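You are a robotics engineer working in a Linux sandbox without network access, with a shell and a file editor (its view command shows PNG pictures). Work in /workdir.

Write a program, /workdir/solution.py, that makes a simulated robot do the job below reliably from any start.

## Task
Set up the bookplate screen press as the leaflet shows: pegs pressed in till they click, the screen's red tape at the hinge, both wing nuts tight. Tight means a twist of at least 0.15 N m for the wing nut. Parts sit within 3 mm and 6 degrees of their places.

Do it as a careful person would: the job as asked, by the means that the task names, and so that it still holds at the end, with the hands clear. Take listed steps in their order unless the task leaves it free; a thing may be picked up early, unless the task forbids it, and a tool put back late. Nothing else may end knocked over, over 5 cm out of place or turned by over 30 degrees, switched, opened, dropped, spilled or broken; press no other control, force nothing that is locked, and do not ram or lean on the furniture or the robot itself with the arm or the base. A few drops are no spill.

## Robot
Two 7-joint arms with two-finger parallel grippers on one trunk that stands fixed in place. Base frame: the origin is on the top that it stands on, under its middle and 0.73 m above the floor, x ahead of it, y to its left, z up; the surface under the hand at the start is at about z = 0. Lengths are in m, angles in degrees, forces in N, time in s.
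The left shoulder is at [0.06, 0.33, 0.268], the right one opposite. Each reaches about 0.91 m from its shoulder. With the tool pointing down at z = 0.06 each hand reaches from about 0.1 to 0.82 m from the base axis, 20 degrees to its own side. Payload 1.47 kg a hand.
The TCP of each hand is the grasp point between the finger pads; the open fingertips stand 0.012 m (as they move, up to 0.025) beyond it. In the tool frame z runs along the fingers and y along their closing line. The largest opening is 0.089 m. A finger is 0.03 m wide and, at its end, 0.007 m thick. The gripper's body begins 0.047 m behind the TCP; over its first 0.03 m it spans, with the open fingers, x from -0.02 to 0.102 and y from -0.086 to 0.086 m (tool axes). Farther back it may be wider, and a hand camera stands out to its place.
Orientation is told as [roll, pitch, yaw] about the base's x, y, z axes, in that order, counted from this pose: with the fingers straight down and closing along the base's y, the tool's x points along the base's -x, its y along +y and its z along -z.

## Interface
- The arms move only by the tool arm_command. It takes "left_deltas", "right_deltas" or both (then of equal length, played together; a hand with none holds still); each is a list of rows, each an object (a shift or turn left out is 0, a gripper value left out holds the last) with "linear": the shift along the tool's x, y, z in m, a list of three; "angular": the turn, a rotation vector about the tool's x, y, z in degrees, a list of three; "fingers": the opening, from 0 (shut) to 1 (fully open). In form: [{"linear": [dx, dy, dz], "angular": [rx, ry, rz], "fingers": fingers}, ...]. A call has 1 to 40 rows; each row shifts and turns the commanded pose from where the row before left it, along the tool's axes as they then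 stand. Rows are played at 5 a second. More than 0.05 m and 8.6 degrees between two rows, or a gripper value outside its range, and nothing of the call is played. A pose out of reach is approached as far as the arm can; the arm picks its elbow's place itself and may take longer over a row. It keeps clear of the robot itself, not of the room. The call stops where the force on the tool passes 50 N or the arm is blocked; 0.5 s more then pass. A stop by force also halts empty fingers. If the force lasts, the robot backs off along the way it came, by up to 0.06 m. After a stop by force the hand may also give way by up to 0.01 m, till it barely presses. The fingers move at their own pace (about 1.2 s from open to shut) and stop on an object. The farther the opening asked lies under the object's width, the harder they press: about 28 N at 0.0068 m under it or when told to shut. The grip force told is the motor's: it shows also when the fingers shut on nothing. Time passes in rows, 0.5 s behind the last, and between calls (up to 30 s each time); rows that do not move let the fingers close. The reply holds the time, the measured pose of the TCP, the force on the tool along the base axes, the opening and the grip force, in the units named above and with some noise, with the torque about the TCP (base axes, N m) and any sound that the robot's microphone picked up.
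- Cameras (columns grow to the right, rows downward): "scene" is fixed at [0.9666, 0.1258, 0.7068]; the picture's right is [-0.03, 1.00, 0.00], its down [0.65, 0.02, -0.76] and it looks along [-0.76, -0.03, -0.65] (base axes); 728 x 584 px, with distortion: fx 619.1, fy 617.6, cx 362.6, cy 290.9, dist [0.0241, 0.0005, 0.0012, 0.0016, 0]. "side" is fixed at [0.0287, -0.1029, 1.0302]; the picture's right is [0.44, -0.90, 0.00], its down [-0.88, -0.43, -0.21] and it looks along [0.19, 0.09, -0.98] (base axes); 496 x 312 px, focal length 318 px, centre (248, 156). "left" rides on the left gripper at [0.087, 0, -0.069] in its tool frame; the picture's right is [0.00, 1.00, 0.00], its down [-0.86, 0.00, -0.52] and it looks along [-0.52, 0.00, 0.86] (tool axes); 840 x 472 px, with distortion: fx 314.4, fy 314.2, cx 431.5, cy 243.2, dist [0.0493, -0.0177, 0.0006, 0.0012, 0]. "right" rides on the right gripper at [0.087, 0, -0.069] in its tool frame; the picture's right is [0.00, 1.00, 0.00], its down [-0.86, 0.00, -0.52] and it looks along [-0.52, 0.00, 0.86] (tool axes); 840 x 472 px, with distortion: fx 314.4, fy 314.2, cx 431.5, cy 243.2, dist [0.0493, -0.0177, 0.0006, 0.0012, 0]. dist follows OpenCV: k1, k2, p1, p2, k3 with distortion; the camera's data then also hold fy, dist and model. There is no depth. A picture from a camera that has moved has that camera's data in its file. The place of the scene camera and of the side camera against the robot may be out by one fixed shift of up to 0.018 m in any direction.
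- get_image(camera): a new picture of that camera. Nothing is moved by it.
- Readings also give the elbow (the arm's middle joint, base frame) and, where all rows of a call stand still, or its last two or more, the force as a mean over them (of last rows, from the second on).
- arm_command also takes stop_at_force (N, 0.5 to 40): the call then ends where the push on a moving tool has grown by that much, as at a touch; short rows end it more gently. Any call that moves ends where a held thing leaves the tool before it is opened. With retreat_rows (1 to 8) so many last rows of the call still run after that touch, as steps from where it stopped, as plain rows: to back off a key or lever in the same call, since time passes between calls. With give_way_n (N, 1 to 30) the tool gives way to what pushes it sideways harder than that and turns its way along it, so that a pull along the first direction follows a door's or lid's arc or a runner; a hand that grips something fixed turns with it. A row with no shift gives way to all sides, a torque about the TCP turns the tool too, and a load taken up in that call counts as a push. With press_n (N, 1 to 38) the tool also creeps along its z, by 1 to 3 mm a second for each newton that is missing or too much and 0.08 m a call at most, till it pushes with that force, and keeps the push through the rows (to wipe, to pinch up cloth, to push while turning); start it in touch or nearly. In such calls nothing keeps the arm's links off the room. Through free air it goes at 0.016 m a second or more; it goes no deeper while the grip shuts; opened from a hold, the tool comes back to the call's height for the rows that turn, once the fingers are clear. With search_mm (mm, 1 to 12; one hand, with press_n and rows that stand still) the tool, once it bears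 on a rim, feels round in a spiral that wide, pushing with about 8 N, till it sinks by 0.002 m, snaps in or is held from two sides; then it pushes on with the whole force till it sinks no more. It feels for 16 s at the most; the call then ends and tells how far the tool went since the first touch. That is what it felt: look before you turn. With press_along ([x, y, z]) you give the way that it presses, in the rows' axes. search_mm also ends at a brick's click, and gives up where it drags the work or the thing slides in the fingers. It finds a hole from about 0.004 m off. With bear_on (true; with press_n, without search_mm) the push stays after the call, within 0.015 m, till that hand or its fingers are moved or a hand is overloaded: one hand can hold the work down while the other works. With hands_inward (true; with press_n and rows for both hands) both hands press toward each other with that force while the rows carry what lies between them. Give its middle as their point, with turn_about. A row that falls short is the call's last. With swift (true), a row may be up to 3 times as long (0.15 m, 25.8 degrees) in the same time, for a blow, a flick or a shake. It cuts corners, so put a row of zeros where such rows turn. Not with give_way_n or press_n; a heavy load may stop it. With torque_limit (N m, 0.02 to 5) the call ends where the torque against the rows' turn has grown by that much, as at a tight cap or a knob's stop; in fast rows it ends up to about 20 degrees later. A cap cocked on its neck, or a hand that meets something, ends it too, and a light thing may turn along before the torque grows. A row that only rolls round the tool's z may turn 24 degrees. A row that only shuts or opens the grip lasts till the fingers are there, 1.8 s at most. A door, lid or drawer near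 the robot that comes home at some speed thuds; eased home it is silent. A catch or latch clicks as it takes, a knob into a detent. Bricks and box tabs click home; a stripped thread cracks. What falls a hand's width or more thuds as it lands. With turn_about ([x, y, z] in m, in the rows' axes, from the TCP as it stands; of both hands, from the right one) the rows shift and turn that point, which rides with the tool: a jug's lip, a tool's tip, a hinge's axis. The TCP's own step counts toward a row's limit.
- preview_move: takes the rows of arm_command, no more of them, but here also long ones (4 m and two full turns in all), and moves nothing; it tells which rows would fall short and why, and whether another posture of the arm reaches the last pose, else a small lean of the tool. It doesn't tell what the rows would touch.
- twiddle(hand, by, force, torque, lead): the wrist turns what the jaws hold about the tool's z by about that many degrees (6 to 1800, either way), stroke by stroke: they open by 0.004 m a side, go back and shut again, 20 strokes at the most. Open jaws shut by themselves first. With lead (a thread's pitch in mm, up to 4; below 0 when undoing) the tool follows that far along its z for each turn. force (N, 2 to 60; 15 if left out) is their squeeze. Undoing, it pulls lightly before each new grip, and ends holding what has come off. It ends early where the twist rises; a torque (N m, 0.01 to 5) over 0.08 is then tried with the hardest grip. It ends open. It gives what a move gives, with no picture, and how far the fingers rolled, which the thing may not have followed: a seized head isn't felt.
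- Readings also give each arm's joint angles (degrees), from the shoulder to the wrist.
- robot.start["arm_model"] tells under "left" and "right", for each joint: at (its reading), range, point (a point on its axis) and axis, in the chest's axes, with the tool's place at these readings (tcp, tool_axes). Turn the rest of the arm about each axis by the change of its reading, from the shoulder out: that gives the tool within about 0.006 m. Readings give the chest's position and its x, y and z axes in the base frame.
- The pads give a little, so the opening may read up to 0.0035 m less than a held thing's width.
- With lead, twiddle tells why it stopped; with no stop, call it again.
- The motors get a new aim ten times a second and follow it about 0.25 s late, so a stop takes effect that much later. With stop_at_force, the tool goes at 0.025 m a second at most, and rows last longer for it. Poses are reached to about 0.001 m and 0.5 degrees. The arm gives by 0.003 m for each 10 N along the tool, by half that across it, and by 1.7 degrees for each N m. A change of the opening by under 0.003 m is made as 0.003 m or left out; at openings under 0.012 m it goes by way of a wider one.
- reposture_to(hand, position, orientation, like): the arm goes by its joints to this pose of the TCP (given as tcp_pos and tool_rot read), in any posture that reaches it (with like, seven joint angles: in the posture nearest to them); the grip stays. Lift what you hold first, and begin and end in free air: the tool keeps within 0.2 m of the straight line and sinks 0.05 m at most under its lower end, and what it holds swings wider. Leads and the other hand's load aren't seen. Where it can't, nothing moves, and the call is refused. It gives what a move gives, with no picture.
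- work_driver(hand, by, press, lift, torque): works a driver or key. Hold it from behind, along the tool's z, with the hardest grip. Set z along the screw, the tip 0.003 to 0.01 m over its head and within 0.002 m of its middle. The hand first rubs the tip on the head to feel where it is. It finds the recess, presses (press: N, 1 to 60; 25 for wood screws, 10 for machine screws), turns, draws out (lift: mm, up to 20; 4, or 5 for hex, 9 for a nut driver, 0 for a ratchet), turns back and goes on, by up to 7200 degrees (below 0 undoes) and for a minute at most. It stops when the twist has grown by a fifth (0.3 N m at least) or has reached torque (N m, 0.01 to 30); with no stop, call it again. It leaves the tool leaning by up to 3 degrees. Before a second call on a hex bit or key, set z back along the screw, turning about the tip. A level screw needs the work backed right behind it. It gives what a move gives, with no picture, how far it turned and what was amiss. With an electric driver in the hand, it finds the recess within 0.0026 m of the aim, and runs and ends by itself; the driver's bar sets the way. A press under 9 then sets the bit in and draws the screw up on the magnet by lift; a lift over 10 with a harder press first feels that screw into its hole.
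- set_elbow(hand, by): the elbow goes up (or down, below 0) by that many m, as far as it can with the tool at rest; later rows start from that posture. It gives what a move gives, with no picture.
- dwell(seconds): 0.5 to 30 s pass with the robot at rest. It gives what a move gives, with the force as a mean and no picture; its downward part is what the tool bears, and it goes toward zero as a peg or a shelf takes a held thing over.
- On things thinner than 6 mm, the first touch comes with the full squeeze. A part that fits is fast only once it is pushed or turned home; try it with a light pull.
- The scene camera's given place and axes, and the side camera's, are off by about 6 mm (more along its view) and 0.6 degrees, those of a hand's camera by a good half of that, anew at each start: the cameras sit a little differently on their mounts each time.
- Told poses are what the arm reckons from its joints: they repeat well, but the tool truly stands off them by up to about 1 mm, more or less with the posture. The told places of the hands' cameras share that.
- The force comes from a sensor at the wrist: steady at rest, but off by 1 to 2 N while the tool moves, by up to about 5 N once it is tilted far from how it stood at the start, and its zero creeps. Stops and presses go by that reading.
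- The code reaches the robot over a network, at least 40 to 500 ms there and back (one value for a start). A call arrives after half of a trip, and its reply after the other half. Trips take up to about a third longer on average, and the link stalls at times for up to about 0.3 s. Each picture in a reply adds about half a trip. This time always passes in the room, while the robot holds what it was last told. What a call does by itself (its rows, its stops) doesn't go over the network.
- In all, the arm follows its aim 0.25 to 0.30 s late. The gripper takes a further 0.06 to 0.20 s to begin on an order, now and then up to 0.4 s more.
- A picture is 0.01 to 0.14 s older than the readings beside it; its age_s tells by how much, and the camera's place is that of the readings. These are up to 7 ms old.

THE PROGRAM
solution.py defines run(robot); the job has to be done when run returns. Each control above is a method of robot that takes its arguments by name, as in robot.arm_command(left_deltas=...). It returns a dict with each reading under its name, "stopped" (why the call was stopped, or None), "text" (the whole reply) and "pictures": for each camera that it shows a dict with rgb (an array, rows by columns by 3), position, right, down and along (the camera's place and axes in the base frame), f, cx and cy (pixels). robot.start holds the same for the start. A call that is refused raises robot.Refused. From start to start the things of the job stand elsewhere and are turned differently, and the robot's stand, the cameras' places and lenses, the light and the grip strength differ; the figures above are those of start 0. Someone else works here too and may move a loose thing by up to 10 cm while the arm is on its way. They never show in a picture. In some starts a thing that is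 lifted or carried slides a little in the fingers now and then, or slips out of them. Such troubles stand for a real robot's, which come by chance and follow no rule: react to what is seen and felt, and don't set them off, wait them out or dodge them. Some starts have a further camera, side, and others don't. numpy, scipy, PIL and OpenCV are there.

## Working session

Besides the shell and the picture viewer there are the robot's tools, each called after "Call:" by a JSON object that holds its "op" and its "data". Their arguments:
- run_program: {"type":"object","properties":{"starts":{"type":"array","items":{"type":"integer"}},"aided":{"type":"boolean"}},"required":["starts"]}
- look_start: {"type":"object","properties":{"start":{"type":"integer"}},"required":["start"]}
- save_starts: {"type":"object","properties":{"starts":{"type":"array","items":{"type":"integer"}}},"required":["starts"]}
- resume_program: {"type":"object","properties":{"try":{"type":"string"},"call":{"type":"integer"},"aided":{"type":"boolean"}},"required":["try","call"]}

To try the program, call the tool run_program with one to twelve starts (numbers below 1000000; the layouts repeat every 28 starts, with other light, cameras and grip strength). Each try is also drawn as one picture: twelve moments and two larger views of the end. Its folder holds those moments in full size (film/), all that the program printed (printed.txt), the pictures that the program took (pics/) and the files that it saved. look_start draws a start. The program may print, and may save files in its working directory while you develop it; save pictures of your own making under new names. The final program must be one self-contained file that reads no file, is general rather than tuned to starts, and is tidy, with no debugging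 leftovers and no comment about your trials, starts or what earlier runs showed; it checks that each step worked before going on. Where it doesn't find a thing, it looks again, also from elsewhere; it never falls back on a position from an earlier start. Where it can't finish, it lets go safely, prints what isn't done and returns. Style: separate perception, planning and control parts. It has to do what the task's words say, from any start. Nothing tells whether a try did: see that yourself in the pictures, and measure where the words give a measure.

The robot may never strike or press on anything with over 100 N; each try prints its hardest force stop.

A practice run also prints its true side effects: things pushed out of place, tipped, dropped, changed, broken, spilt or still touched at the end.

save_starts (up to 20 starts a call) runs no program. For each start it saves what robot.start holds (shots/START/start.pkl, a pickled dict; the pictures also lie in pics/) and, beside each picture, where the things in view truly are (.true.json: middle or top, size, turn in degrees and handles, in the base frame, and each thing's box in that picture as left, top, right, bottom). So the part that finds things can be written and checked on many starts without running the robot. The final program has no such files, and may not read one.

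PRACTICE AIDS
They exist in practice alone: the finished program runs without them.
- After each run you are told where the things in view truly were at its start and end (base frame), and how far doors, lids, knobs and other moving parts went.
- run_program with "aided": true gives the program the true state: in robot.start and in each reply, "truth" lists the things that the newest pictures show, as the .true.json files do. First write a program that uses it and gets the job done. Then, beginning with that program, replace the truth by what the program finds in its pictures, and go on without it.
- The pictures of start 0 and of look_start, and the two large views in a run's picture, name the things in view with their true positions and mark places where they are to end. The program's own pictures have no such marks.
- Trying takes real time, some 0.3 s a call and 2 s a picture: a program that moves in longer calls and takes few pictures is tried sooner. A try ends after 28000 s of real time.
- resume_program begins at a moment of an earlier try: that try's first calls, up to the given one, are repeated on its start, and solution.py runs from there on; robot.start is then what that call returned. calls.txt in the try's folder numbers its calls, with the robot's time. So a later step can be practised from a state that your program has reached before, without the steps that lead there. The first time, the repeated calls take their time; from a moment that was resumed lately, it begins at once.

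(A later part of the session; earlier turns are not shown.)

```bash
cd /workdir && cat src/30_planning.py src/32_choice.py
```

```text
# ======================================================================================
# Planning
# ======================================================================================

def skin(corners, spacing):
    """Points spread over the surface of the box around some corners."""
    ticks = [np.linspace(a, b, int(np.ceil((b - a) / spacing)) + 1)
             for a, b in zip(corners.min(0), corners.max(0))]
    grid = np.stack(np.meshgrid(*ticks, indexing="ij"), -1)
    inner = np.zeros(grid.shape[:3], bool)
    inner[1:-1, 1:-1, 1:-1] = True
    return grid[~inner]


@lru_cache(maxsize=64)
def hand_skin(opening, coarse=False):
    """Points on the fingers and on the rest of the hand, in the tool frame."""
    fingers, scale = finger_boxes(opening), 2.5 * MM if coarse else MM
    return (np.vstack([skin(corners, 5 * scale) for corners in fingers[:4]]),
            np.vstack([skin(corners, 8 * scale) for corners in fingers[4:]]
                      + [skin(corners, 16 * MM) for corners in HAND_BOXES]))


def clearance(points, blocks, radius=0.0, enough=0.05):
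    """The least distance from some spheres to the blocks, capped at what is enough."""
    points = points.reshape(-1, 3)
    middle = (points.min(0) + points.max(0)) / 2
    spread = np.linalg.norm(points - middle, axis=1).max() + radius + enough
    return min([enough] + [float(block.distance(points).min()) - radius for block in blocks
                           if block.distance(middle) < spread])


class Kinematics:
    """One arm's joints: forward and inverse, for many postures at once."""
    LINK_RADIUS = 55 * MM
    BERTH = 35 * MM     # how far the robot keeps one arm from the other

    def __init__(self, start, side):
        model = start["arm_model"][side]
        chest = rigid(np.array(start["chest axes"]).T, start["chest position"])
        self.zero = np.array(model["at"], float)
        self.low, self.high = np.array(model["range"], float).T
        self.points = transform(chest, model["point"])
        self.axes = np.array(model["axis"]) @ chest[:3, :3].T
        self.axes /= np.linalg.norm(self.axes, axis=1, keepdims=True)
        axes = Rotation.from_matrix(np.array(model["tool_axes"]).T).as_matrix()
        self.tool = chest @ rigid(axes, model["tcp"])
        self.base = self.points[0]
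        self.sense = np.sign(self.axes[0, 2])

    def forward(self, joints):
        """Tool poses, and each joint's point and axis, for rows of joint angles."""
        angles = np.radians(np.atleast_2d(joints) - self.zero)
        chain = np.tile(np.eye(4), (len(angles), 1, 1))
        points, axes = np.empty((2, len(angles), 7, 3))
        for k, (point, axis) in enumerate(zip(self.points, self.axes)):
            points[:, k] = chain[:, :3, :3] @ point + chain[:, :3, 3]
            axes[:, k] = chain[:, :3, :3] @ axis
            cross, angle = np.cross(np.eye(3), axis), angles[:, k, None, None]
            link = np.tile(np.eye(4), (len(angles), 1, 1))
            link[:, :3, :3] += np.sin(angle) * cross + (1 - np.cos(angle)) * (cross @ cross)
            link[:, :3, 3] = point - link[:, :3, :3] @ point
            chain = chain @ link
        return chain @ self.tool, points, axes

    def solve(self, targets, seed=None):
        """Elbow-up postures for tool poses, and whether each reaches its pose."""
        targets = np.reshape(targets, (-1, 4, 4))
        joints = self._guess(targets) if seed is None else np.broadcast_to(seed, (len(targets), 7))
        free = np.array([1, 1, 0.1, 1, 1, 1, 1])
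        for _ in range(30):
            tools, points, axes = self.forward(joints)
            spin = targets[:, :3, :3] @ tools[:, :3, :3].transpose(0, 2, 1)
            error = np.c_[targets[:, :3, 3] - tools[:, :3, 3],
                          0.3 * Rotation.from_matrix(spin).as_rotvec()]
            reached = np.linalg.norm(error, axis=1) < 0.5 * MM
            if reached.all():
                break
            levers = np.cross(axes, tools[:, None, :3, 3] - points)
            slopes = np.concatenate([levers, 0.3 * axes], axis=2) * free[:, None]
            normal = slopes.transpose(0, 2, 1) @ slopes + 1e-4 * np.eye(6)
            step = np.degrees(slopes @ np.linalg.solve(normal, error[..., None]))[..., 0] * free
            step /= np.maximum(1, np.abs(step).max(1, keepdims=True) / 20)
            joints = joints + step
            if seed is None:
                joints[:, 6] = (joints[:, 6] + 180) % 360 - 180
            joints[:, :6] = np.clip(joints[:, :6], self.low[:6], self.high[:6])
        return joints, reached

    def upright(self, joints):
        """The posture that holds the tool at the same pose with the elbow straight up."""
        (posture,), (reached,) = self.solve(self.forward(joints)[0])
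        posture[6] += 360 * np.round((joints[6] - posture[6]) / 360)
        return posture if reached else joints

    def bearing(self, points):
        """The angle of the first joint that faces each point."""
        away = points - self.base
        return self.sense * np.degrees(np.arctan2(away[..., 1], away[..., 0]))

    def _guess(self, targets):
        joints = np.tile([0.0, -10, 0, 135, 0, 55, 0], (len(targets), 1))
        joints[:, 0] = self.bearing(targets[:, :3, 3] - 0.22 * targets[:, :3, 2])
        tools, _, axes = self.forward(joints)
        spin = tools[:, :3, :3].transpose(0, 2, 1) @ targets[:, :3, :3]
        twist = np.arctan2(spin[:, 1, 0] - spin[:, 0, 1], spin[:, 0, 0] + spin[:, 1, 1])
        joints[:, 6] = np.degrees(twist) * np.sign((axes[:, 6] * tools[:, :3, 2]).sum(1))
        return joints

    def strain(self, joints):
        """Zero for an easy posture; one and more near a joint's end or a singular posture."""
        joints = np.atleast_2d(joints)
        easy = np.array([(-120, 120), (-60, 55), (-40, 40), (60, 160), (-70, 70), (30, 110),
                         (-140, 140)])
        hard = np.array([(-170, 170), (-100, 90), (-100, 100), (20, 177), (-130, 130), (10, 160),
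                         (-168, 168)])
        share = (joints[..., None] - easy) / (hard - easy)
        return (np.maximum(share, 0) ** 2).max((1, 2))

    def link_spheres(self, joints):
        """Middles of the spheres that fill the upper arm, the forearm and the wrist."""
        _, points, _ = self.forward(joints)
        shares = np.linspace(0, 1, 7)[:, None]
        return np.concatenate([points[:, a, None] * (1 - shares) + points[:, b, None] * shares
                               for a, b in ((1, 3), (3, 4), (4, 6))], axis=1)

    def blocks(self, joints, tool, opening, berth=0.0):
        """The whole arm as an obstacle, with a berth round its foot and links."""
        radii = self.LINK_RADIUS + 5 * MM + berth * np.repeat([1.6, 1, 1], 7)
        return (self.column(berth)
                + [Block(shift(*middle), np.zeros(3), radius)
                   for middle, radius in zip(self.link_spheres(joints)[0], radii)]
                + [Block.around(tool, corners) for corners in HAND_BOXES + finger_boxes(opening)])

    def column(self, berth=0.0):
        """The fixed foot of the arm."""
        foot = shift(*self.base[:2])
        return [Block.around(foot, box((0, 0), (0, 0), (0, 170)), 48 * MM + berth),
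                Block.around(foot, box((0, 0), (0, 0), (220, 280)), 68 * MM + 1.6 * berth),
                Block.around(foot, box((0, 0), (0, 0), (-80, -50)), 78 * MM),
                Block.around(foot, box((-100, -40), (-30, 30), (0, 70)))]


class Router:
    """Finds clear ways for one arm among the blocks, high enough to pass over unseen things."""
    MARGIN, CRUISE = 15 * MM, 75 * MM

    def __init__(self, kinematics, blocks, opening, load=None):
        self.kinematics, self.blocks = kinematics, blocks
        self.points = np.vstack(hand_skin(opening, coarse=True) + (() if load is None else (load,)))

    def room(self, joints):
        """The clearance of hand, load and links in each posture."""
        tools = self.kinematics.forward(joints)[0]
        links = self.kinematics.link_spheres(joints)
        column = self.kinematics.column()
        return np.array([min(clearance(transform(tool, self.points), self.blocks + column),
                             clearance(spheres, self.blocks, Kinematics.LINK_RADIUS))
                         for tool, spheres in zip(tools, links)])

    def route(self, start, goal):
        """Postures from one posture to another, or None."""
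        start = self.kinematics.upright(start)
        least = np.minimum(self.MARGIN, self.room([start, goal]) - 2 * MM)
        for care, stops in ((care, stops) for care in (1, 0.4)
                            for stops in self._detours(start, goal)):
            path = np.vstack([np.linspace(a, b, int(np.abs(b - a).max() / 4) + 2)[1:]
                              for a, b in zip(stops, stops[1:])])
            tools = self.kinematics.forward(np.vstack([start, path]))[0]
            from_ends = tools[1:, None, :3, 3] - tools[[0, -1], :3, 3]
            lowest = (tools[:, 2, :3] @ self.points.T).min(1) + tools[:, 2, 3]
            climb = lowest[[0, -1]] - 3 * MM + np.linalg.norm(from_ends[..., :2], axis=2)
            needed = (least + 0.15 * np.linalg.norm(from_ends, axis=2)).min(1)
            needed = np.minimum(needed, care * np.minimum(self.MARGIN, needed))
            if ((lowest[1:] >= np.minimum(self.CRUISE, climb.min(1) - 10 * MM)).all()
                    and (self.room(path) >= needed).all()):
                return path
        return None

    def _detours(self, start, goal):
        """Ways to try: straight, over the top, and with the hand drawn in toward the arm's foot."""
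        yield [start, goal]
        ends = self.kinematics.forward([start, goal])[0]
        for height in (0.13, 0.2, 0.28, 0.36):
            raised = ends.copy()
            raised[:, 2, 3] = np.maximum(ends[:, 2, 3], height)
            tops, reached = self.kinematics.solve(raised, np.array([start, goal]))
            tops = np.where(reached[:, None], tops, [start, goal])
            yield [start, *tops, goal]
            for radius in (0.3, 0.21):
                near = shift(*self.kinematics.base[:2]) @ shift(radius, 0, height) @ DOWN
                tucked = tops.copy()
                tucked[:, 1:6] = self.kinematics.solve(near)[0][0, 1:6]
                tucked[:, 0] = self.kinematics.bearing(raised[:, :3, 3])
                for spins in (tops[:, 6], tops[0, 6], tops[1, 6]):
                    tucked[:, 6] = spins
                    yield [start, tops[0], *tucked, tops[1], goal]


def sight_pose(target, distance, yaw, lean):
    """The tool pose that shows a point in the free part of the picture.

    The line of sight has the given compass direction and leans that far from the vertical.
    """
    return (shift(*target) @ turn("z", yaw) @ turn("y", -lean) @ shift(z=distance)
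            @ turn("y", 20) @ DOWN @ shift(*-CAMERA_SEAT))


STAND_OFF = 45 * MM
LIFT = 16 * MM
HOVER = 10 * MM
HANDOVER_GAP = 9 * MM
DEAREST = 3.0


def raised(pose, height):
    return shift(z=height) @ pose


def backed(tool, distance):
    return tool @ shift(z=-distance)


def way_out(tool):
    """The poses through which a part is lifted: straight up, then back along the fingers."""
    return [raised(tool, LIFT), backed(raised(tool, LIFT), STAND_OFF - LIFT)]


def load_skin(load):
    """Points on a held part, in the tool frame."""
    return np.vstack([transform(load.pose, skin(corners, 10 * MM))
                      for corners in load.kind.shape.solids])


def nominal_load(kind, grasp):
    return Load(kind, invert(grasp.tool), grasp.width)


def seating_tools(load, seat):
    """The tool poses with which a held part sits in a seat."""
    return [seat @ twin @ invert(load.pose) for twin in load.kind.twins]


def nearest(poses, pose):
    """Of some poses, the one that is turned least from another."""
    return max(poses, key=lambda other: np.trace(other[:3, :3].T @ pose[:3, :3]))


@dataclass
class Plan:
    """A tool pose that was chosen for one arm."""
    side: str
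    tool: np.ndarray
    joints: np.ndarray
    opening: float
    cost: float
    grasp: Grasp = None


def cheapest_of(plans):
    return min(filter(None, plans), key=lambda plan: plan.cost, default=None)


class Planner:
    """Chooses tool poses for one arm: easy to reach and with room round the hand.

    Poses near the shunned ones, which have failed before, count as dearer.
    """

    def __init__(self, side, kinematics, blocks, shunned=()):
        self.side, self.kinematics, self.blocks, self.shunned = side, kinematics, blocks, shunned
        self.with_column = blocks + kinematics.column()
        self.posts = MAST + kinematics.column()

    def crowding(self, way, joints, opening):
        """Zero where the arm has plenty of room along some poses, infinite where it has none."""
        fingers, body = hand_skin(opening)
        if any(clearance(transform(pose, fingers), self.with_column, enough=2 * MM) < 0.8 * MM
               for pose in way):
            return np.inf
        links = self.kinematics.link_spheres(joints)
        room = min(clearance(links, self.blocks, Kinematics.LINK_RADIUS),
                   *[clearance(transform(pose, body), self.with_column) for pose in way])
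        if room < 4 * MM:
            return np.inf
        beside = clearance(transform(raised(way[0], 5 * MM), fingers), self.with_column)
        berth = min(clearance(transform(way[0], body), self.posts, enough=65 * MM) - 20 * MM,
                    clearance(links, MAST, Kinematics.LINK_RADIUS))
        return (max(0, 1 - beside / (7 * MM)) + max(0, 1 - room / (25 * MM))
                + 0.7 * np.clip((45 * MM - berth) / (15 * MM), 0, 1))

    def cheapest(self, ways, openings, costs=0.0, limit=np.inf, allowed=lambda way: True):
        """The best of some ways, each a list of poses of which the first is the goal, or None.

        The first opening is the best; the others are for lack of room.
        """
        if not len(ways):
            return None
        ways = np.array(ways)
        joints, reached = self.kinematics.solve(ways[:, 0])
        ends, also_reached = self.kinematics.solve(ways[:, -1], joints)
        strains = np.maximum(self.kinematics.strain(joints), self.kinematics.strain(ends))
        costs = np.where(reached & also_reached & (strains < 1), costs + 1.5 * strains, np.inf)
        for failed in self.shunned:
            costs += [2 * np.all(np.less(gap(way[0], failed), (20 * MM, 12))) for way in ways]
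        best = None
        for k in np.argsort(costs):
            if costs[k] >= limit:
                break
            for rank, opening in enumerate(openings if allowed(ways[k]) else ()):
                cost = costs[k] + 0.3 * rank + self.crowding(ways[k], joints[k], opening)
                if cost < limit:
                    best, limit = Plan(self.side, ways[k, 0], joints[k], opening, cost), cost
                if cost < costs[k] + 0.4:
                    break
        return best

    def sight(self, target, distance, yaw, lean):
        """A pose from which the camera has a free view of a point, if possible the one asked."""
        def unhidden(way):
            eye = transform(way[0], CAMERA_SEAT)
            points = level_grid(target + (0, 0, 10 * MM), 12 * MM, 12 * MM).reshape(-1, 3)
            return not any(block.hides(points, eye).any() and block.distance(target) > 8 * MM
                           for block in self.with_column)

        swerves = list(itertools.product(range(-160, 181, 20), (0, -15, 15, 30)))
        ways = [[sight_pose(target, distance, yaw + round_by, lean + lean_by)]
                for round_by, lean_by in swerves]
        return self.cheapest(ways, [MAX_OPENING], np.abs(swerves).sum(1) / 150, allowed=unhidden)

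    def pick(self, thing, grasp, limit=np.inf, near=None):
        """The best way to apply a grasp to a thing, if need be near a given tool pose."""
        def lifts_freely(way):
            load = load_skin(Load(thing.kind, invert(way[0]) @ thing.level_pose, grasp.width))
            return all(clearance(transform(pose, load), self.with_column, enough=4 * MM) > 3 * MM
                       for pose in way_out(way[0]))

        tools = [thing.level_pose @ twin @ grasp.tool for twin in thing.kind.twins]
        ways = [[backed(tool, STAND_OFF * share) for share in (0, 0.4, 1)] + way_out(tool)
                for tool in tools if tool[2, 2] < -0.6 and abs(tool[2, 1]) < 0.15
                and (near is None or np.all(np.less(gap(tool, near), (12 * MM, 12))))]
        openings = [round(min(MAX_OPENING, grasp.width + grasp.slack + gain * MM), 3)
                    for gain in (14, 7)]
        plan = self.cheapest(ways, openings, grasp.cost, limit, lifts_freely)
        return plan and replace(plan, grasp=grasp)

    def put(self, load, seat):
        """The best way to set a held part into a seat."""
        ways = [[raised(tool, (load.kind.rims[0] + HOVER) * share) for share in (0, 0.5, 1)]
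                for tool in seating_tools(load, seat)]
        return self.cheapest(ways, [round(load.width + gain * MM, 3) for gain in (8, 4)])

    def set_down(self, load, like, places, costs):
        """The best way to lay a held part on one of some places, the same way up as in a pose."""
        shape = load.kind.shape
        rest = shift(*-transform(like, shape.middle)[:2],
                     -transform(like, shape.corners)[:, 2].min()) @ like
        tools = [shift(*place) @ turn("z", yaw) @ rest @ invert(load.pose)
                 for place in places for yaw in range(0, 360, 30)]
        return self.cheapest([[raised(tool, MM), *way_out(tool)] for tool in tools],
                             [round(min(MAX_OPENING, load.width + 14 * MM), 3)],
                             np.repeat(costs, 12))

    def screw(self, nut):
        """The tool pose halfway through a stroke of half a turn on a nut; the camera faces out."""
        away = nut[:3, 3] - self.kinematics.base
        tool = (shift(*nut[:3, 3]) @ turn("z", 180 + np.degrees(np.arctan2(away[1], away[0])))
                @ NUT_GRIP.tool)
        way = [tool @ turn("z", angle) for angle in (0, -45, 45, -90, 90)]
        return self.cheapest([way], [WING_ROOM])


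def hands_fit(giver_opening, taker, taker_opening):
    """The room between two hands at a handover; taker is one tool's pose in the other's frame."""
    blocks = [Block.around(np.eye(4), corners)
              for corners in finger_boxes(giver_opening) + HAND_BOXES]
    fingers, body = hand_skin(taker_opening)
    return min(min(clearance(transform(backed(taker, back), fingers), blocks),
                   clearance(transform(backed(taker, back), body), blocks) - 8 * MM)
               for back in (0, 15 * MM, STAND_OFF))


def plan_handover(giver, taker, load, seat):
    """Plans for two arms by which a held part passes to a grasp that can seat it, or None."""
    options = []
    for grasp in (grasp for grasp in load.kind.puts if slant(grasp.tips) < 20):
        put = taker.put(nominal_load(load.kind, grasp), seat)
        for twin in load.kind.twins if put else ():
            other = load.pose @ twin @ grasp.tool
            if np.abs(other[:3, 1]).max() > 0.992:
                room = hands_fit(load.width + HANDOVER_GAP, other, grasp.width + HANDOVER_GAP)
                blind = other[2, 0] < -0.5
                if room > MM:
                    options.append((put.cost + grasp.cost + blind - min(room / (10 * MM), 0.5),
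                                    other, grasp))
    best, least = None, np.inf
    for cost, other, grasp in sorted(options, key=lambda option: option[0])[:4]:
        give, take = meeting(giver, taker, load, other, grasp)
        if give and (total := cost + give.cost + take.cost) < least:
            best, least = (give, replace(take, grasp=grasp, cost=total)), total
    return best


def meeting(giver, taker, load, other, grasp):
    """Where two hands best meet, both slanting down, with the taker at a pose on the giver."""
    across = np.array([0, 0, 1]) - other[:3, 2]
    up = -np.array([0, 0, 1]) - other[:3, 2]
    up = up if np.linalg.norm(up) > 0.3 else np.array([1.0, 0, 0])
    axes = np.array([across, np.cross(up, across), np.cross(across, np.cross(up, across))])
    frame = rigid((axes / np.linalg.norm(axes, axis=1, keepdims=True)).T,
                  transform(load.pose, load.kind.shape.middle))
    toward = 90 * np.sign(taker.kinematics.base[1])
    tools = np.array([shift(x, y, z) @ turn("z", toward + yaw) @ turn("x", roll) @ invert(frame)
                      for x in (0.2, 0.26, 0.32) for y in (-0.08, 0, 0.08) for z in (0.11, 0.15)
                      for yaw in (-50, -25, 0, 25, 50) for roll in (-25, 0, 25)])
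    costs = tools[:, 2, 3]
    for planner, poses in ((giver, tools), (taker, tools @ other)):
        joints, reached = planner.kinematics.solve(poses)
        costs = costs + np.where(reached, planner.kinematics.strain(joints), np.inf)
    best, least = (None, None), 2.5
    for tool in tools[np.argsort(costs)[:40]]:
        plans = [planner.cheapest([[pose, backed(pose, 2 * STAND_OFF)]],
                                  [round(width + HANDOVER_GAP, 3)], limit=min(least, 1.5))
                 for planner, pose, width in ((giver, tool, load.width),
                                              (taker, tool @ other, grasp.width))]
        if all(plans) and (cost := sum(plan.cost for plan in plans)) < least:
            best, least = plans, cost
        if least < 0.4:
            break
    return best


def plan_fetch(planners, thing, seat):
    """The pick with which a thing can be brought to a seat, by one hand if possible, or None."""
    kind, best, least = thing.kind, None, DEAREST
    for grasp in sorted(kind.puts, key=lambda grasp: grasp.cost):
        for planner in planners:
            pick = planner.pick(thing, grasp, least)
            put = pick and planner.put(nominal_load(kind, grasp), seat)
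            if put and pick.cost + put.cost < least:
                best, least = pick, pick.cost + put.cost
    if best:
        return best
    for grasp in kind.takes:
        for planner, other in (planners, planners[::-1]):
            pick = planner.pick(thing, grasp, least)
            passing = pick and plan_handover(planner, other, nominal_load(kind, grasp), seat)
            if passing and pick.cost + passing[1].cost < least:
                best, least = pick, pick.cost + passing[1].cost
    return best


def loose_grasps(thing):
    """Grasps from all round that will do for moving a thing, though they may turn it a little."""
    corners = transform(thing.level_pose, thing.kind.shape.corners)
    height = max(corners[:, 2].min() + 2.5 * MM, corners[:, 2].max() - 22 * MM)
    _, sides, along = cv2.minAreaRect(np.float32(corners[:, :2] / MM))
    along += 90 * (sides[1] > sides[0])
    for skew in range(-90, 90, 15):
        base = shift(*thing.middle[:2], height) @ turn("z", along + skew)
        span = 2 * np.abs(transform(invert(base), corners)[:, 1]).max() / MM
        if span < MAX_OPENING / MM - 7:
            yield from grasps(invert(thing.level_pose) @ base, min(sides), LEANS + (-45, 45),
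                              BOTH_WAYS, abs(skew) / 40, span - min(sides))


def plan_shift(planners, thing):
    """The best pick with which a thing can be moved to another place on the table, or None."""
    best = None
    for grasp in sorted([*thing.kind.puts, *loose_grasps(thing)], key=lambda grasp: grasp.cost):
        for planner in planners:
            if not best or grasp.cost < best.cost:
                best = planner.pick(thing, grasp, best.cost if best else np.inf) or best
    return best


def free_places(planners, bench, kind, shun):
    """Roomy places on the table within easy reach of both arms, away from a point, with costs."""
    grid = bench.grid * (1, 1, 0)
    blocks = bench.blocks() + bench.walls
    blocks += [block for planner in planners for block in planner.kinematics.column()]
    room = np.min([block.distance(grid + (0, 0, height)) for block in blocks
                   for height in (5 * MM, 90 * MM)], axis=0)
    room = np.minimum(room, bench.inset(grid)) - kind.shape.radius
    reaches = np.array([np.linalg.norm((grid - planner.kinematics.base)[:, :2], axis=1)
                        for planner in planners])
    costs = (2 * np.maximum(0, 1 - room / (55 * MM)) + 10 * np.maximum(0, 0.27 - reaches.min(0))
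             + 2 * np.maximum(0, reaches.max(0) - 0.6) + 3 * np.maximum(0, reaches.min(0) - 0.5))
    away = np.linalg.norm((grid - shun)[:, :2], axis=1) - kind.shape.radius
    fit = (room > 12 * MM) & (away > 40 * MM)
    order = np.flatnonzero(fit)[np.argsort(costs[fit])][:30]
    return grid[order], costs[order]


def probe_offsets(radius):
    """Small shifts round a middle, the middle first, with which to feel for a hole."""
    angles = np.radians([0, 180, 60, 240, 120, 300])
    return [np.zeros(2), *(radius * np.c_[np.cos(angles), np.sin(angles)])]
```

```bash
cd /workdir && cat src/40_control.py
```

```text
# ======================================================================================
# Control
# ======================================================================================

class Hand:
    """One arm with its gripper and camera. It keeps track of its aim, the commanded pose."""
    ROW_SHIFT, ROW_TURN, CALL_ROWS = 40 * MM, 8.0, 40
    STIFFNESS = 2 / MM
    TWIST_GIVE = 1.7
    TOUCH = 8.0

    def __init__(self, robot, side):
        self.robot, self.side, self.sign = robot, side, 1 if side == "left" else -1
        self.kinematics, self.camera = Kinematics(robot.start, side), Camera()
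        self.reply, self.load, self.tare, self.twist_tare = robot.start, None, np.zeros(3), 0.0
        self.aim = self.pose
        self.park = shift(0.2, self.sign * 0.52, 0.26) @ turn("z", self.sign * 100) @ DOWN
        self.parked_blocks = self.kinematics.blocks(self.kinematics.solve(self.park)[0][0],
                                                    self.park, MAX_OPENING, Kinematics.BERTH)

    # ---- Readings

    def _reading(self, name):
        return np.array(self.reply[f"{self.side}_{name}"], float)

    @property
    def pose(self):
        rotation = Rotation.from_euler("xyz", self._reading("tool_rot"), degrees=True).as_matrix()
        return rigid(rotation, self._reading("tcp_pos")) @ DOWN

    @property
    def joints(self):
        return self._reading("joint angles")

    @property
    def opening(self):
        return float(self._reading("grip_width"))

    @property
    def force(self):
        return self._reading("force") - self.tare

    @property
    def twist(self):
        return float(self._reading("moment")[2]) - self.twist_tare

    @property
    def clicked(self):
        return "snap" in str(self.reply.get("heard"))

    def blocks(self, berth=0.0):
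        return self.kinematics.blocks(self.joints, self.pose, self.opening, berth)

    def load_blocks(self):
        return self.load.kind.shape.blocks(self.pose @ self.load.pose) if self.load else []

    def holds(self, width, slack=0.0):
        """Whether the fingers have stopped on something of that width."""
        return max(width / 2, width - 4 * MM) < self.opening < width + slack + 2.5 * MM

    @property
    def has_lost_load(self):
        return self.opening < min(self.load.width / 2, 10 * MM)

    def check_load(self):
        if self.has_lost_load:
            raise Trouble(f"the {self.load.kind.name} slipped out of the fingers")

    # ---- Free moves

    def _send(self, rows, **options):
        self.reply = self.robot.arm_command(**{f"{self.side}_deltas": rows}, **options)

    def follow(self, poses, step=ROW_SHIFT, twist=ROW_TURN, **options):
        """Moves through some poses; tells whether nothing stopped the hand."""
        marks = [self.aim]
        for goal in poses:
            start, (distance, angle) = marks[-1], gap(marks[-1], goal)
            count = max(1, int(np.ceil(max(distance / step, angle / twist) - 1e-6)))
            marks += [blend(start, goal, (k + 1) / count) for k in range(count)]
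        rows = [dict(zip(("linear", "angular"), (part.tolist() for part in difference(a, b))))
                for a, b in zip(marks, marks[1:])]
        for first in range(0, len(rows), self.CALL_ROWS):
            self._send(rows[first:first + self.CALL_ROWS], **options)
            if self.reply["stopped"] or any("out of reach" in key for key in self.reply):
                self.aim = self.pose
                return False
        self.aim = poses[-1]
        return True

    def move(self, *poses, **options):
        """Moves through some poses, and makes sure of it."""
        if not self.follow(poses, **options):
            if self.reply["stopped"] or np.any(np.greater(gap(self.pose, poses[-1]), (4 * MM, 3))):
                raise Trouble(f"the {self.side} hand fell short ({self.reply['stopped']})")

    def sweep(self, path, goal):
        """Follows a route of postures to a goal pose, in stretches between which the elbow is
        raised again."""
        poses, first = [*self.kinematics.forward(path[:-1])[0], goal], 0
        while first < len(path):
            swing = np.abs(path[first:] - path[first]) * (1, 1, 1, 0.5, 0.5, 0.5, 0.3)
            last = first + np.argmax(np.append(swing.max(1) > 45, True))
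            kept = [self.aim]
            for pose, after in zip(poses[first:last], poses[first + 1:last]):
                if np.any(np.greater(gap(kept[-1], after), (self.ROW_SHIFT, self.ROW_TURN))):
                    kept.append(pose)
            self.move(*kept[1:], poses[last - 1])
            elbow = self.kinematics.forward(path[last - 1])[1][0, 3]
            if np.linalg.norm(self._reading("elbow") - elbow) > 0.06:
                self.raise_elbow()
            first = last
        self.settle(1.5 * MM)

    def raise_elbow(self):
        self.reply = self.robot.set_elbow(hand=self.side, by=0.1)
        if self.reply["stopped"]:
            self.aim = self.pose
            raise Trouble(f"the {self.side} arm was stopped ({self.reply['stopped']})")

    def settle(self, tolerance=0.8 * MM):
        """Corrects what the tool is off its aim in free air."""
        goal = self.aim
        for _ in range(3):
            distance, angle = gap(self.pose, goal)
            if distance < tolerance and angle < 0.5:
                break
            self.aim = blend(goal, self.pose, 1.0 if distance > 1.5 * MM else 0.6)
            self.move(goal)
            self.aim = goal

    def grip(self, opening):
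        if abs(opening - self.opening) > 1.5 * MM:
            self._send([{"fingers": float(np.clip(opening / MAX_OPENING, 0, 1))}])

    def rest(self):
        """Comes to rest in free air and takes what the wrist then bears as no force."""
        self.reply = self.robot.dwell(seconds=0.5)
        self.tare, self.twist_tare = self._reading("force"), self._reading("moment")[2]

    def look(self, others):
        self.rest()
        picture = self.robot.get_image(camera=self.side)["pictures"][self.side]
        return View(picture, self.pose, self.opening, self.camera,
                    [*others, *self.kinematics.column()])

    # ---- Moves that expect a touch

    def advance(self, goal):
        """Goes straight to a pose unless it touches something; returns how far it fell short."""
        if self.follow([goal], step=5 * MM, stop_at_force=self.TOUCH):
            return 0.0
        return gap(self.pose, goal)[0]

    def take(self, tool, grasp, name):
        """Goes the last way to a tool pose and shuts the fingers on the thing there."""
        opening = self.opening
        self.move(backed(tool, min(STAND_OFF, gap(self.pose, tool)[0])))
        short = self.advance(backed(tool, 8 * MM))
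        if not short:
            self.settle(1.0 * MM)
            short = self.advance(tool)
        if short > 2.5 * MM:
            raise Trouble(f"the fingers touched something on their way to the {name}")
        self.grip(0)
        if not self.holds(grasp.width, grasp.slack):
            self.grip(opening)
            raise Trouble(f"the fingers did not close on the {name}")

    def let_go(self, opening):
        """Takes the push off what the fingers hold, opens them and rises clear."""
        self.load = None
        self.relax()
        self.grip(opening)
        self.move(raised(self.aim, 10 * MM), step=5 * MM)
        self.move(raised(self.aim, STAND_OFF - 10 * MM))

    def lower(self, goal, limit):
        """Steps down onto a pose till it meets a force or hears a click; returns its height over it.

        In free air the tool is kept over the goal; in touch it gives way to side forces, and goes
        against the outward creep of an arm that pushes down.
        """
        inward = (self.kinematics.base - goal[:3, 3])[:2]
        inward /= np.linalg.norm(inward)
        for _ in range(70):
            force, miss = self.force, (goal - self.pose)[:3, 3]
            if force[2] > limit or miss[2] > 5 * MM:
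                break
            if np.linalg.norm(force) < 1.2:
                drop, side = 2 * MM, 0.5 * miss[:2] * (np.linalg.norm(miss[:2]) > 0.4 * MM)
            else:
                drop, side = 1.2 * MM, 0.7 * force[:2] / self.STIFFNESS
                side += 0.5 * drop * inward * (force[2] > 2)
            self.move(shift(*side, -drop) @ self.aim)
            if self.clicked:
                break
        return self.pose[2, 3] - goal[2, 3]

    def relax(self, push=1.0):
        """Gives way till only a light push downward is left."""
        for _ in range(4):
            excess = self.force - (0, 0, push)
            if np.linalg.norm(excess * (0.5, 0.5, 1)) < 1.8:
                break
            drift = self.pose[:3, 3] - self.aim[:3, 3]
            share = 1 - push / max(push, self.force[2])
            step = share * drift if self.force[2] > 5 else excess * (0.2 * MM, 0.2 * MM, 0.4 * MM)
            self.move(shift(*step) @ self.aim)

    def roll(self, angle, lead, torque):
        """Turns a nut along its thread; tells whether it met the torque on the way."""
        self.follow([self.aim @ shift(z=lead * part / 360) @ turn("z", part)
                     for part in (angle / 2, angle)], twist=18, torque_limit=torque)
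        if self.reply["stopped"] and "torque" not in self.reply["stopped"]:
            raise Trouble(f"the {self.side} hand was stopped ({self.reply['stopped']})")
        return bool(self.reply["stopped"])

    def regrip(self, angle, opening):
        """Opens the fingers, rolls by an angle and shuts them again."""
        self.relax()
        self.grip(opening)
        self.move(self.aim @ turn("z", angle / 2), self.aim @ turn("z", angle), twist=23)
        self.grip(0)

    def wrench(self, angle, torque):
        """Turns a nut on by small steps, up to an angle; tells whether it took the torque."""
        for _ in range(int(angle / 4)):
            if self.twist < torque:
                self.move(self.aim @ turn("z", 4))
        twist = self.twist
        self.move(self.aim @ turn("z", -self.TWIST_GIVE * twist))
        return twist >= torque

    def pat(self, tool, opening):
        """Lowers the fingertips lightly onto what lies under them at a tool pose, and rises again."""
        self.grip(opening)
        self.move(raised(tool, STAND_OFF))
        if not self.advance(raised(tool, 9 * MM)):
            self.settle()
            self.rest()
            self.lower(tool, 2.0)
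        self.move(raised(self.aim, 4 * MM), step=MM)
        self.move(raised(tool, STAND_OFF))


class Rig:
    """Both arms among the things on the bench; while one works, the other is parked."""

    def __init__(self, robot):
        self.hands = {side: Hand(robot, side) for side in ("left", "right")}
        self.bench = Bench(min(-0.42, self.hands["right"].pose[1, 3] - 0.14))
        self.shunned = []

    def other(self, hand):
        return self.hands["right" if hand.side == "left" else "left"]

    def surroundings(self, but=None):
        return self.bench.blocks(but) + self.bench.walls + [TABLE]

    def planner(self, hand, but=None):
        return Planner(hand.side, hand.kinematics,
                       self.surroundings(but) + self.other(hand).parked_blocks, self.shunned)

    def planners(self, but=None):
        return [self.planner(hand, but) for hand in self.hands.values()]

    def handiest(self, plans):
        """The cheapest of some plans if the way there is counted, too."""
        return min(filter(None, plans), default=None,
                   key=lambda plan: plan.cost + gap(self.hands[plan.side].pose, plan.tool)[0])

    def move(self, hand, goal, joints=None):
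        """Brings a hand to a pose by a clear way, with the other hand staying where it is."""
        other = self.other(hand)
        router = Router(hand.kinematics,
                        self.surroundings() + other.blocks(Kinematics.BERTH) + other.load_blocks(),
                        round(hand.opening, 3), hand.load and load_skin(hand.load))
        path = router.route(hand.joints, hand.kinematics.solve(goal, joints)[0][0])
        if path is None:
            raise Trouble(f"there is no clear way for the {hand.side} hand")
        hand.sweep(path, goal)

    def park(self, hand):
        if gap(hand.pose, hand.park)[0] > 10 * MM:
            self.move(hand, hand.park)

    def travel(self, hand, goal, joints=None):
        self.park(self.other(hand))
        self.move(hand, goal, joints)

    def look(self, hand):
        return hand.look(self.other(hand).blocks())

    def view_of(self, target, distance, yaw, lean, hands=None):
        """A picture of a point from about the given direction, or None if no hand can take it."""
        hands = hands or [hand for hand in self.hands.values() if not hand.load]
        plan = self.handiest([self.planner(hand).sight(target, distance, yaw, lean)
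                              for hand in hands])
        if plan is None:
            return None
        hand = self.hands[plan.side]
        self.travel(hand, plan.tool, plan.joints)
        return self.look(hand)
```

```bash
cd /workdir && cat src/50_job.py src/90_run.py
```

```text
# ======================================================================================
# The job
# ======================================================================================

class Scout:
    """Moves the cameras about to find the press and its parts."""

    def __init__(self, rig):
        self.rig, self.bench, self.looks = rig, rig.bench, 0

    def survey(self):
        """Finds the board, calibrates both cameras on it and maps the table."""
        rig, bench = self.rig, self.bench
        for hand in sorted(rig.hands.values(), key=lambda hand: hand.sign * hand.pose[1, 3]):
            rig.park(hand)
        views = self._find_board()
        for hand in reversed(rig.hands.values()):
            end = 0.5 + hand.sign * bench.board[1, 3]
            for y in np.linspace(0.1, end, int(np.ceil((end - 0.1) / 0.21)) + 1)[1:]:
                views.append(self._overview(hand, 0.28, y))
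            self._calibrate(hand)
        for view in views:
            view.remount(view.camera.mount)
        bench.leaflet = leaflet_blocks(locate_leaflet(views, bench.board))
        bench.discover(views)
        for _ in range(6):
            if any(bench.missing(kind) for kind in STEPS):
                self._look_further()

    def _overview(self, hand, x, y):
        self.rig.travel(hand, sight_pose((x, hand.sign * y, 0), 0.35, hand.sign * 90, 0))
        return self.rig.look(hand)

    def _find_board(self):
        views = []
        for x, y in ((0.3, 0.1), (0.33, 0.0), (0.27, 0.2)):
            views += [self._overview(hand, x, y) for hand in self.rig.hands.values()]
            for view in views[-2:]:
                if (board := spot_board(view)) is not None:
                    self.bench.set_board(board)
                    return views
        raise Trouble("the press board was not found")

    def _calibrate(self, hand):
        middle = transform(self.bench.board, RINGS.mean(0))
        away = middle - hand.kinematics.base
        bearing = np.degrees(np.arctan2(away[1], away[0]))
        for distance in (0.23, 0.2):
            views = [self.rig.view_of(middle, distance, bearing + hand.sign * yaw, lean, [hand])
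                     for yaw, lean in ((310, 10), (240, 35), (180, 0), (120, 35), (50, 0))]
            board = calibrate(hand.camera, list(filter(None, views)), self.bench.board)
            if board is not None:
                self.bench.board = board
                return
        raise Trouble(f"the {hand.side} camera could not be calibrated on the board's rings")

    def _look_further(self):
        """Takes a close look at an unsure thing, or else where the table has been seen least."""
        def reachable(points):
            return np.min([np.linalg.norm(points - hand.kinematics.base, axis=1)
                           for hand in self.rig.hands.values()], axis=0) < 0.78

        self.looks += 1
        unsure = [thing for thing in self.bench.loose if not thing.sure and not thing.visited]
        if unsure:
            unsure[0].visited, target, distance = True, unsure[0].middle, 0.19
        else:
            target, distance = self.bench.next_to_see(reachable), 0.24
        if view := self.rig.view_of(target, distance, 137.5 * self.looks, 15):
            self.bench.review(view)

    def find(self, kind, looks):
        """Looks round till a thing of a kind is surely known; tells whether one is."""
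        def found():
            return any(thing.sure for thing in self.bench.known(kind))

        for _ in range(looks):
            if not found():
                self._look_further()
        return found()


class Handler:
    """Picks things up, passes them on and lays them down."""

    def __init__(self, rig):
        self.rig, self.bench = rig, rig.bench

    def pick_up(self, thing, plan):
        """Grasps a thing; returns the hand, or None if a close look calls for another plan."""
        rig, hand = self.rig, self.rig.hands[plan.side]
        rig.shunned.append(plan.tool)
        rig.travel(hand, backed(plan.tool, STAND_OFF), plan.joints)
        rig.shunned.pop()
        hand.grip(plan.opening)
        view = rig.look(hand)
        present = self.bench.remeasure(thing, view)
        self.bench.review(view)
        plan = present and rig.planner(hand, thing).pick(thing, plan.grasp, near=plan.tool)
        if not plan or thing not in self.bench.loose:
            return None
        if abs(thing.roll) > 6:
            self._level(hand, thing)
            return None
        hand.grip(plan.opening)
        rig.shunned.append(plan.tool)
        self._grasp(hand, thing, plan)
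        rig.shunned.pop()
        self.bench.loose.remove(thing)
        first, second = way_out(hand.aim)
        hand.move(first, step=5 * MM)
        hand.move(second)
        hand.check_load()
        return hand

    def _level(self, hand, nut):
        """Pats both wings of a nut that has rolled onto one of them, so that it lies level."""
        tool = nearest([nut.level_pose @ twin @ grasp.tool for twin in NUT.twins for grasp in WING_PAT],
                       hand.pose)
        hand.pat(tool, WING_PAT[0].width)
        nut.pose, nut.views = nut.level_pose, []
        self.bench.remeasure(nut, self.rig.look(hand))

    @staticmethod
    def _grasp(hand, thing, plan):
        hand.take(plan.tool, plan.grasp, thing.kind.name)
        off = difference(plan.tool, hand.pose)[0] * (1, 0, 1)
        hand.load = Load(thing.kind, invert(plan.tool @ shift(*off)) @ thing.pose, hand.opening,
                         thing.pose)

    def hand_over(self, giver, seat):
        """Passes what a hand holds to the other, in a grasp that can seat it; returns that hand."""
        rig, taker, load = self.rig, self.rig.other(giver), giver.load
        plans = plan_handover(rig.planner(giver), rig.planner(taker), load, seat)
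        if not plans:
            raise Trouble(f"the hands cannot meet to pass the {load.kind.name}")
        give, take = plans
        on_part = invert(give.tool @ load.pose) @ take.tool
        rig.travel(giver, give.tool, give.joints)
        views = [rig.look(giver)]
        giver.check_load()
        load.pose = fit_load(views[0], load)
        pose = offered = giver.pose @ load.pose
        rig.move(taker, backed(pose @ on_part, 2 * STAND_OFF), take.joints)
        taker.grip(take.opening)
        for distance in (2 * STAND_OFF, STAND_OFF, 15 * MM):
            if len(views) > 1 and taker.advance(backed(pose @ on_part, distance)):
                raise Trouble("the hands touched each other")
            views.append(rig.look(taker))
            pose = fit_offered(views, load.kind, offered)
        self._grasp(taker, Thing(load.kind, pose), replace(take, tool=pose @ on_part))
        giver.load, taker.load.rest = None, seat
        giver.grip(give.opening)
        giver.move(backed(giver.aim, 20 * MM), step=5 * MM)
        giver.move(backed(giver.aim, 2 * STAND_OFF - 20 * MM))
        taker.rest()
        taker.check_load()
        return taker

    def lay_down(self, hand):
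        """Lays what a hand holds on a new, free place, if possible the same way up as before."""
        rig, load, planner = self.rig, hand.load, self.rig.planner(hand)
        places = free_places(rig.planners(), self.bench, load.kind, load.rest[:3, 3])
        plan = (planner.set_down(load, load.rest, *places)
                or planner.set_down(load, DOWN @ load.pose, *places))
        if not plan:
            raise Trouble(f"there is no place to lay the {load.kind.name} down")
        rig.travel(hand, way_out(plan.tool)[-1], plan.joints)
        hand.move(raised(plan.tool, LIFT))
        hand.rest()
        hand.check_load()
        hand.lower(plan.tool, 2.0)
        thing = Thing(load.kind, hand.pose @ load.pose)
        self.bench.loose.append(thing)
        hand.let_go(plan.opening)
        view = rig.look(hand)
        self.bench.remeasure(thing, view)
        self.bench.review(view)

    def set_aside(self, thing):
        """Moves a thing to where it is easy to get at; tells whether it can be picked up at all."""
        plan = plan_shift(self.rig.planners(thing), thing)
        if plan and (hand := self.pick_up(thing, plan)):
            self.lay_down(hand)
        return bool(plan)

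    def clear(self, hand):
        """Backs a hand off after some trouble, and lays down what it still holds."""
        if hand.load:
            hand.rest()
            if hand.has_lost_load:
                hand.load = None
                self.bench.doubt(hand.pose[:3, 3])
        if hand.load:
            if hand.pose[2, 3] < 0.16:
                hand.advance(raised(hand.aim, 35 * MM))
            self.lay_down(hand)
        elif hand.pose[2, 3] < 0.2:
            hand.advance(backed(hand.aim, STAND_OFF))


class Setter:
    """Sets parts into their seats on the press and makes them fast."""
    PEG_PUSH = 40.0
    TORQUE = 0.35

    def __init__(self, rig):
        self.rig, self.bench = rig, rig.bench

    def place(self, hand, seat):
        """Brings what a hand holds into a seat and lets go; a peg is pressed home on the way."""
        kind = hand.load.kind
        plan = self._insert(hand, seat)
        if kind in PEGS and not hand.clicked:
            hand.lower(plan.tool, self.PEG_PUSH)
        part = Thing(kind, invert(self.bench.board) @ plan.tool @ hand.load.pose, seat=seat,
                     fast=hand.clicked if kind in PEGS else kind is not NUT)
        self.bench.fitted.append(part)
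        hand.let_go(plan.opening)
        self._confirm(part, hand)

    def _insert(self, hand, seat):
        """Feels for the seat with what a hand holds; returns the plan with the tool's last goal."""
        load, kind = hand.load, hand.load.kind
        plan, board = self._hover(hand, seat)
        height = kind.rims[0]
        for radius in (1.1 * MM, 1.7 * MM, 2.4 * MM):
            for offset in probe_offsets(radius):
                goal = nearest(seating_tools(load, board @ seat), hand.aim)
                aim = shift(*turn("z", heading(goal, 1) - 90)[:2, :2] @ offset) @ goal
                hand.move(raised(aim, height + 2.5 * MM))
                hand.settle()
                hand.rest()
                hand.check_load()
                height = hand.lower(aim, 5.0)
                if kind.play + 1.5 * MM < height < kind.rims[0] - 1.5 * MM and not hand.clicked:
                    height = hand.lower(aim, 12.0)
                if height < kind.play + 2.8 * MM or hand.clicked:
                    return replace(plan, tool=aim)
                hand.move(raised(aim, height + 2.5 * MM))
                if not offset.any():
                    excess = height - kind.rims[0]
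                    if excess > 1.5 * MM:
                        load.pose = invert(goal) @ raised(goal @ load.pose, -excess)
                        height -= excess
                    board = self._measure(hand, height_known=excess > 1.5 * MM)
        raise Trouble(f"the {kind.name} did not go into its place")

    def _hover(self, hand, seat):
        """Holds a part over its seat; returns the plan and the board's pose as seen from there."""
        load = hand.load
        for _ in range(3):
            plan = self.rig.planner(hand).put(load, self.bench.board @ seat)
            if not plan:
                raise Trouble(f"the {load.kind.name} cannot be seated as it is held")
            self.rig.travel(hand, raised(plan.tool, load.kind.rims[0] + HOVER), plan.joints)
            board = self._measure(hand)
            goal = nearest(seating_tools(load, board @ seat), plan.tool)
            if np.all(np.less(gap(goal, plan.tool), (5 * MM, 5))):
                return plan, board
        raise Trouble(f"the {load.kind.name} does not keep still in the fingers")

    def _measure(self, hand, height_known=False):
        """Measures the held part and the board in one picture; returns the board's pose."""
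        view = self.rig.look(hand)
        hand.check_load()
        hand.load.pose = fit_load(view, hand.load, height_known)
        board = self.bench.measure_board([view], hand.load_blocks())
        return self.bench.board if board is None else board

    def _confirm(self, part, hand):
        """Checks in a picture that a part is in its seat; if need be, from several sides."""
        view = self.rig.look(hand)
        for yaw in (0, 120, 240, None):
            if view and self.bench.inspect(part, view):
                return
            if yaw is not None:
                middle = transform(self.bench.board, part.middle)
                view = self.rig.view_of(middle, 0.17 + part.kind.shape.radius, yaw, 25)
        self.bench.fitted.remove(part)
        self.bench.doubt(middle)
        raise Trouble(f"the {part.kind.name} is not in its place")

    def _come_over(self, part, plan):
        """Brings a hand near a part in its seat and measures both it and the board from there."""
        hand = self.rig.hands[plan.side]
        self.rig.travel(hand, backed(plan.tool, STAND_OFF), plan.joints)
        hand.grip(plan.opening)
        if not self.bench.inspect(part, self.rig.look(hand)):
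            self._confirm(part, hand)
            self.rig.shunned.append(plan.tool)
            raise Trouble(f"the {part.kind.name} did not show clearly")
        return hand

    def press_home(self, peg):
        """Takes a new hold of a peg that stands in its hole and presses it till it clicks."""
        rig = self.rig
        proud = Thing(peg.kind, raised(self.bench.board @ peg.seat, peg.kind.play))
        plan = cheapest_of(planner.pick(proud, grasp) for planner in rig.planners(peg)
                           for grasp in peg.kind.puts)
        if not plan:
            raise Trouble("no hand can get at the peg")
        hand = self._come_over(peg, plan)
        tool = raised(self.bench.board @ peg.seat, peg.kind.play) @ invert(proud.pose) @ plan.tool
        hand.take(tool, plan.grasp, peg.kind.name)
        hand.relax()
        hand.lower(raised(tool, -peg.kind.play), self.PEG_PUSH)
        peg.fast = hand.clicked
        hand.let_go(plan.opening)
        if not peg.fast:
            raise Trouble("the peg did not click")

    def tighten(self, nut):
        """Runs a wing nut down its stud by half turns till it takes the torque."""
        rig, bench = self.rig, self.bench
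        plan = rig.handiest([planner.screw(bench.board @ nut.seat) for planner in rig.planners(nut)])
        if not plan:
            raise Trouble("no hand can turn the wing nut")

        def hold():
            """The tool pose that holds the nut as it stands now."""
            angle = (heading(plan.tool) - heading(bench.board @ nut.pose) + 90) % 180 - 90
            axis = transform(bench.board, nut.seat[:3, 3])
            return shift(*axis[:2] - plan.tool[:2, 3], nut.height) @ plan.tool @ turn("z", angle)

        hand = self._come_over(nut, replace(plan, tool=hold()))
        hand.move(raised(hold(), STAND_OFF))
        hand.take(hold(), NUT_GRIP, NUT.name)
        try:
            tight = self._run_down(hand, plan.tool)
        finally:
            hand.let_go(WING_ROOM)
        self._confirm(nut, hand)
        nut.fast = tight and nut.height < 3 * MM
        if not nut.fast:
            raise Trouble(f"the wing nut is not tight, {nut.height / MM:.1f} mm above its seat")

    def _run_down(self, hand, middle):
        """Turns a held nut by strokes about a middle pose; tells whether it took the torque."""
        def rest_of_stroke():
            return 90 - difference(middle, hand.aim)[1][2]

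        for stroke in range(20):
            hand.relax(3.0 if stroke < 2 else 1.0)
            if (hand.roll(rest_of_stroke(), THREAD_LEAD, 0.8 * self.TORQUE)
                    and hand.wrench(rest_of_stroke() + 10, self.TORQUE)):
                return True
            hand.regrip(-180, WING_ROOM)
        return False


class Job:
    """Sets the parts on the press one after the other."""
    ATTEMPTS = 12

    def __init__(self, robot):
        self.rig = Rig(robot)
        self.bench, self.scout = self.rig.bench, Scout(self.rig)
        self.handler, self.setter = Handler(self.rig), Setter(self.rig)
        self.troubles = Trouble, robot.Refused

    def steps(self):
        """Each step's name with the action that does it."""
        yield "finding the press and its parts", self.scout.survey
        for kind in STEPS:
            for number, seat in enumerate(kind.seats, 1):
                name = f"{kind.name} {number}" if len(kind.seats) > 1 else kind.name
                yield name, partial(self.install, kind, seat)

    def attempt(self, name, action):
        """Tries a step till it works; tells whether it did."""
        for _ in range(self.ATTEMPTS):
            try:
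                action()
                return True
            except self.troubles as trouble:
                print(f"{name}: {trouble}")
                self.recover()
        return False

    def install(self, kind, seat):
        if not self.bench.part_in(seat):
            self.setter.place(self.fetch(kind, self.bench.board @ seat), seat)
        part = self.bench.part_in(seat)
        if not part.fast:
            (self.setter.tighten if kind is NUT else self.setter.press_home)(part)

    def fetch(self, kind, seat):
        """Gets a thing of a kind into a grasp that can seat it; returns the hand."""
        for hand in self.rig.hands.values():
            if hand.load:
                self.handler.clear(hand)
        for _ in range(8):
            self.search(kind)
            plans = [(plan_fetch(self.rig.planners(thing), thing, seat), thing)
                     for thing in self.bench.known(kind)]
            plans = [(plan, thing) for plan, thing in plans if plan]
            if not plans:
                self.make_way(kind)
                continue
            plan, thing = min(plans, key=lambda entry: (not entry[1].sure, entry[0].cost))
            if hand := self.handler.pick_up(thing, plan):
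                return self.handler.hand_over(hand, seat) if plan.grasp in kind.takes else hand
        raise Trouble(f"no {kind.name} could be picked up")

    def search(self, kind):
        """Makes sure that a thing of a kind is known; it may lie under a fallen squeegee."""
        if not self.scout.find(kind, 6):
            for thing in self.bench.known(SQUEEGEE):
                if slant(thing.pose) > 45:
                    self.bench.doubt(thing.middle)
                    self.handler.set_aside(thing)
            if not self.scout.find(kind, 16) and not self.bench.known(kind):
                raise Trouble(f"no {kind.name} was found")

    def make_way(self, kind):
        """Moves a thing that cannot be fetched from where it lies, or else one of its neighbours."""
        wanted = self.bench.known(kind)
        neighbours = {thing: min(block.distance(other.middle) for block in thing.blocks
                                 for other in wanted)
                      for thing in self.bench.loose if thing.kind.seats}
        for thing in sorted(neighbours, key=neighbours.get):
            if neighbours[thing] < 0.1 and self.handler.set_aside(thing):
                return
        raise Trouble(f"the {kind.name} lies where no hand can get at it")

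    def recover(self):
        """Brings both hands clear and empty, so that a step can begin anew."""
        for hand in sorted(self.rig.hands.values(), key=lambda hand: bool(hand.load)):
            for _ in range(3):
                try:
                    self.handler.clear(hand)
                    break
                except self.troubles as trouble:
                    print(f"clearing the {hand.side} hand: {trouble}")

    def finish(self):
        """Parks both hands."""
        for hand in self.rig.hands.values():
            self.attempt(f"parking the {hand.side} hand", partial(self.rig.park, hand))


def run(robot):
    job = Job(robot)
    steps = list(job.steps())
    while steps and job.attempt(*steps[0]):
        steps.pop(0)
    job.finish()
    print("Not done: " + ", ".join(name for name, _ in steps) if steps else "The press is set up.")
```

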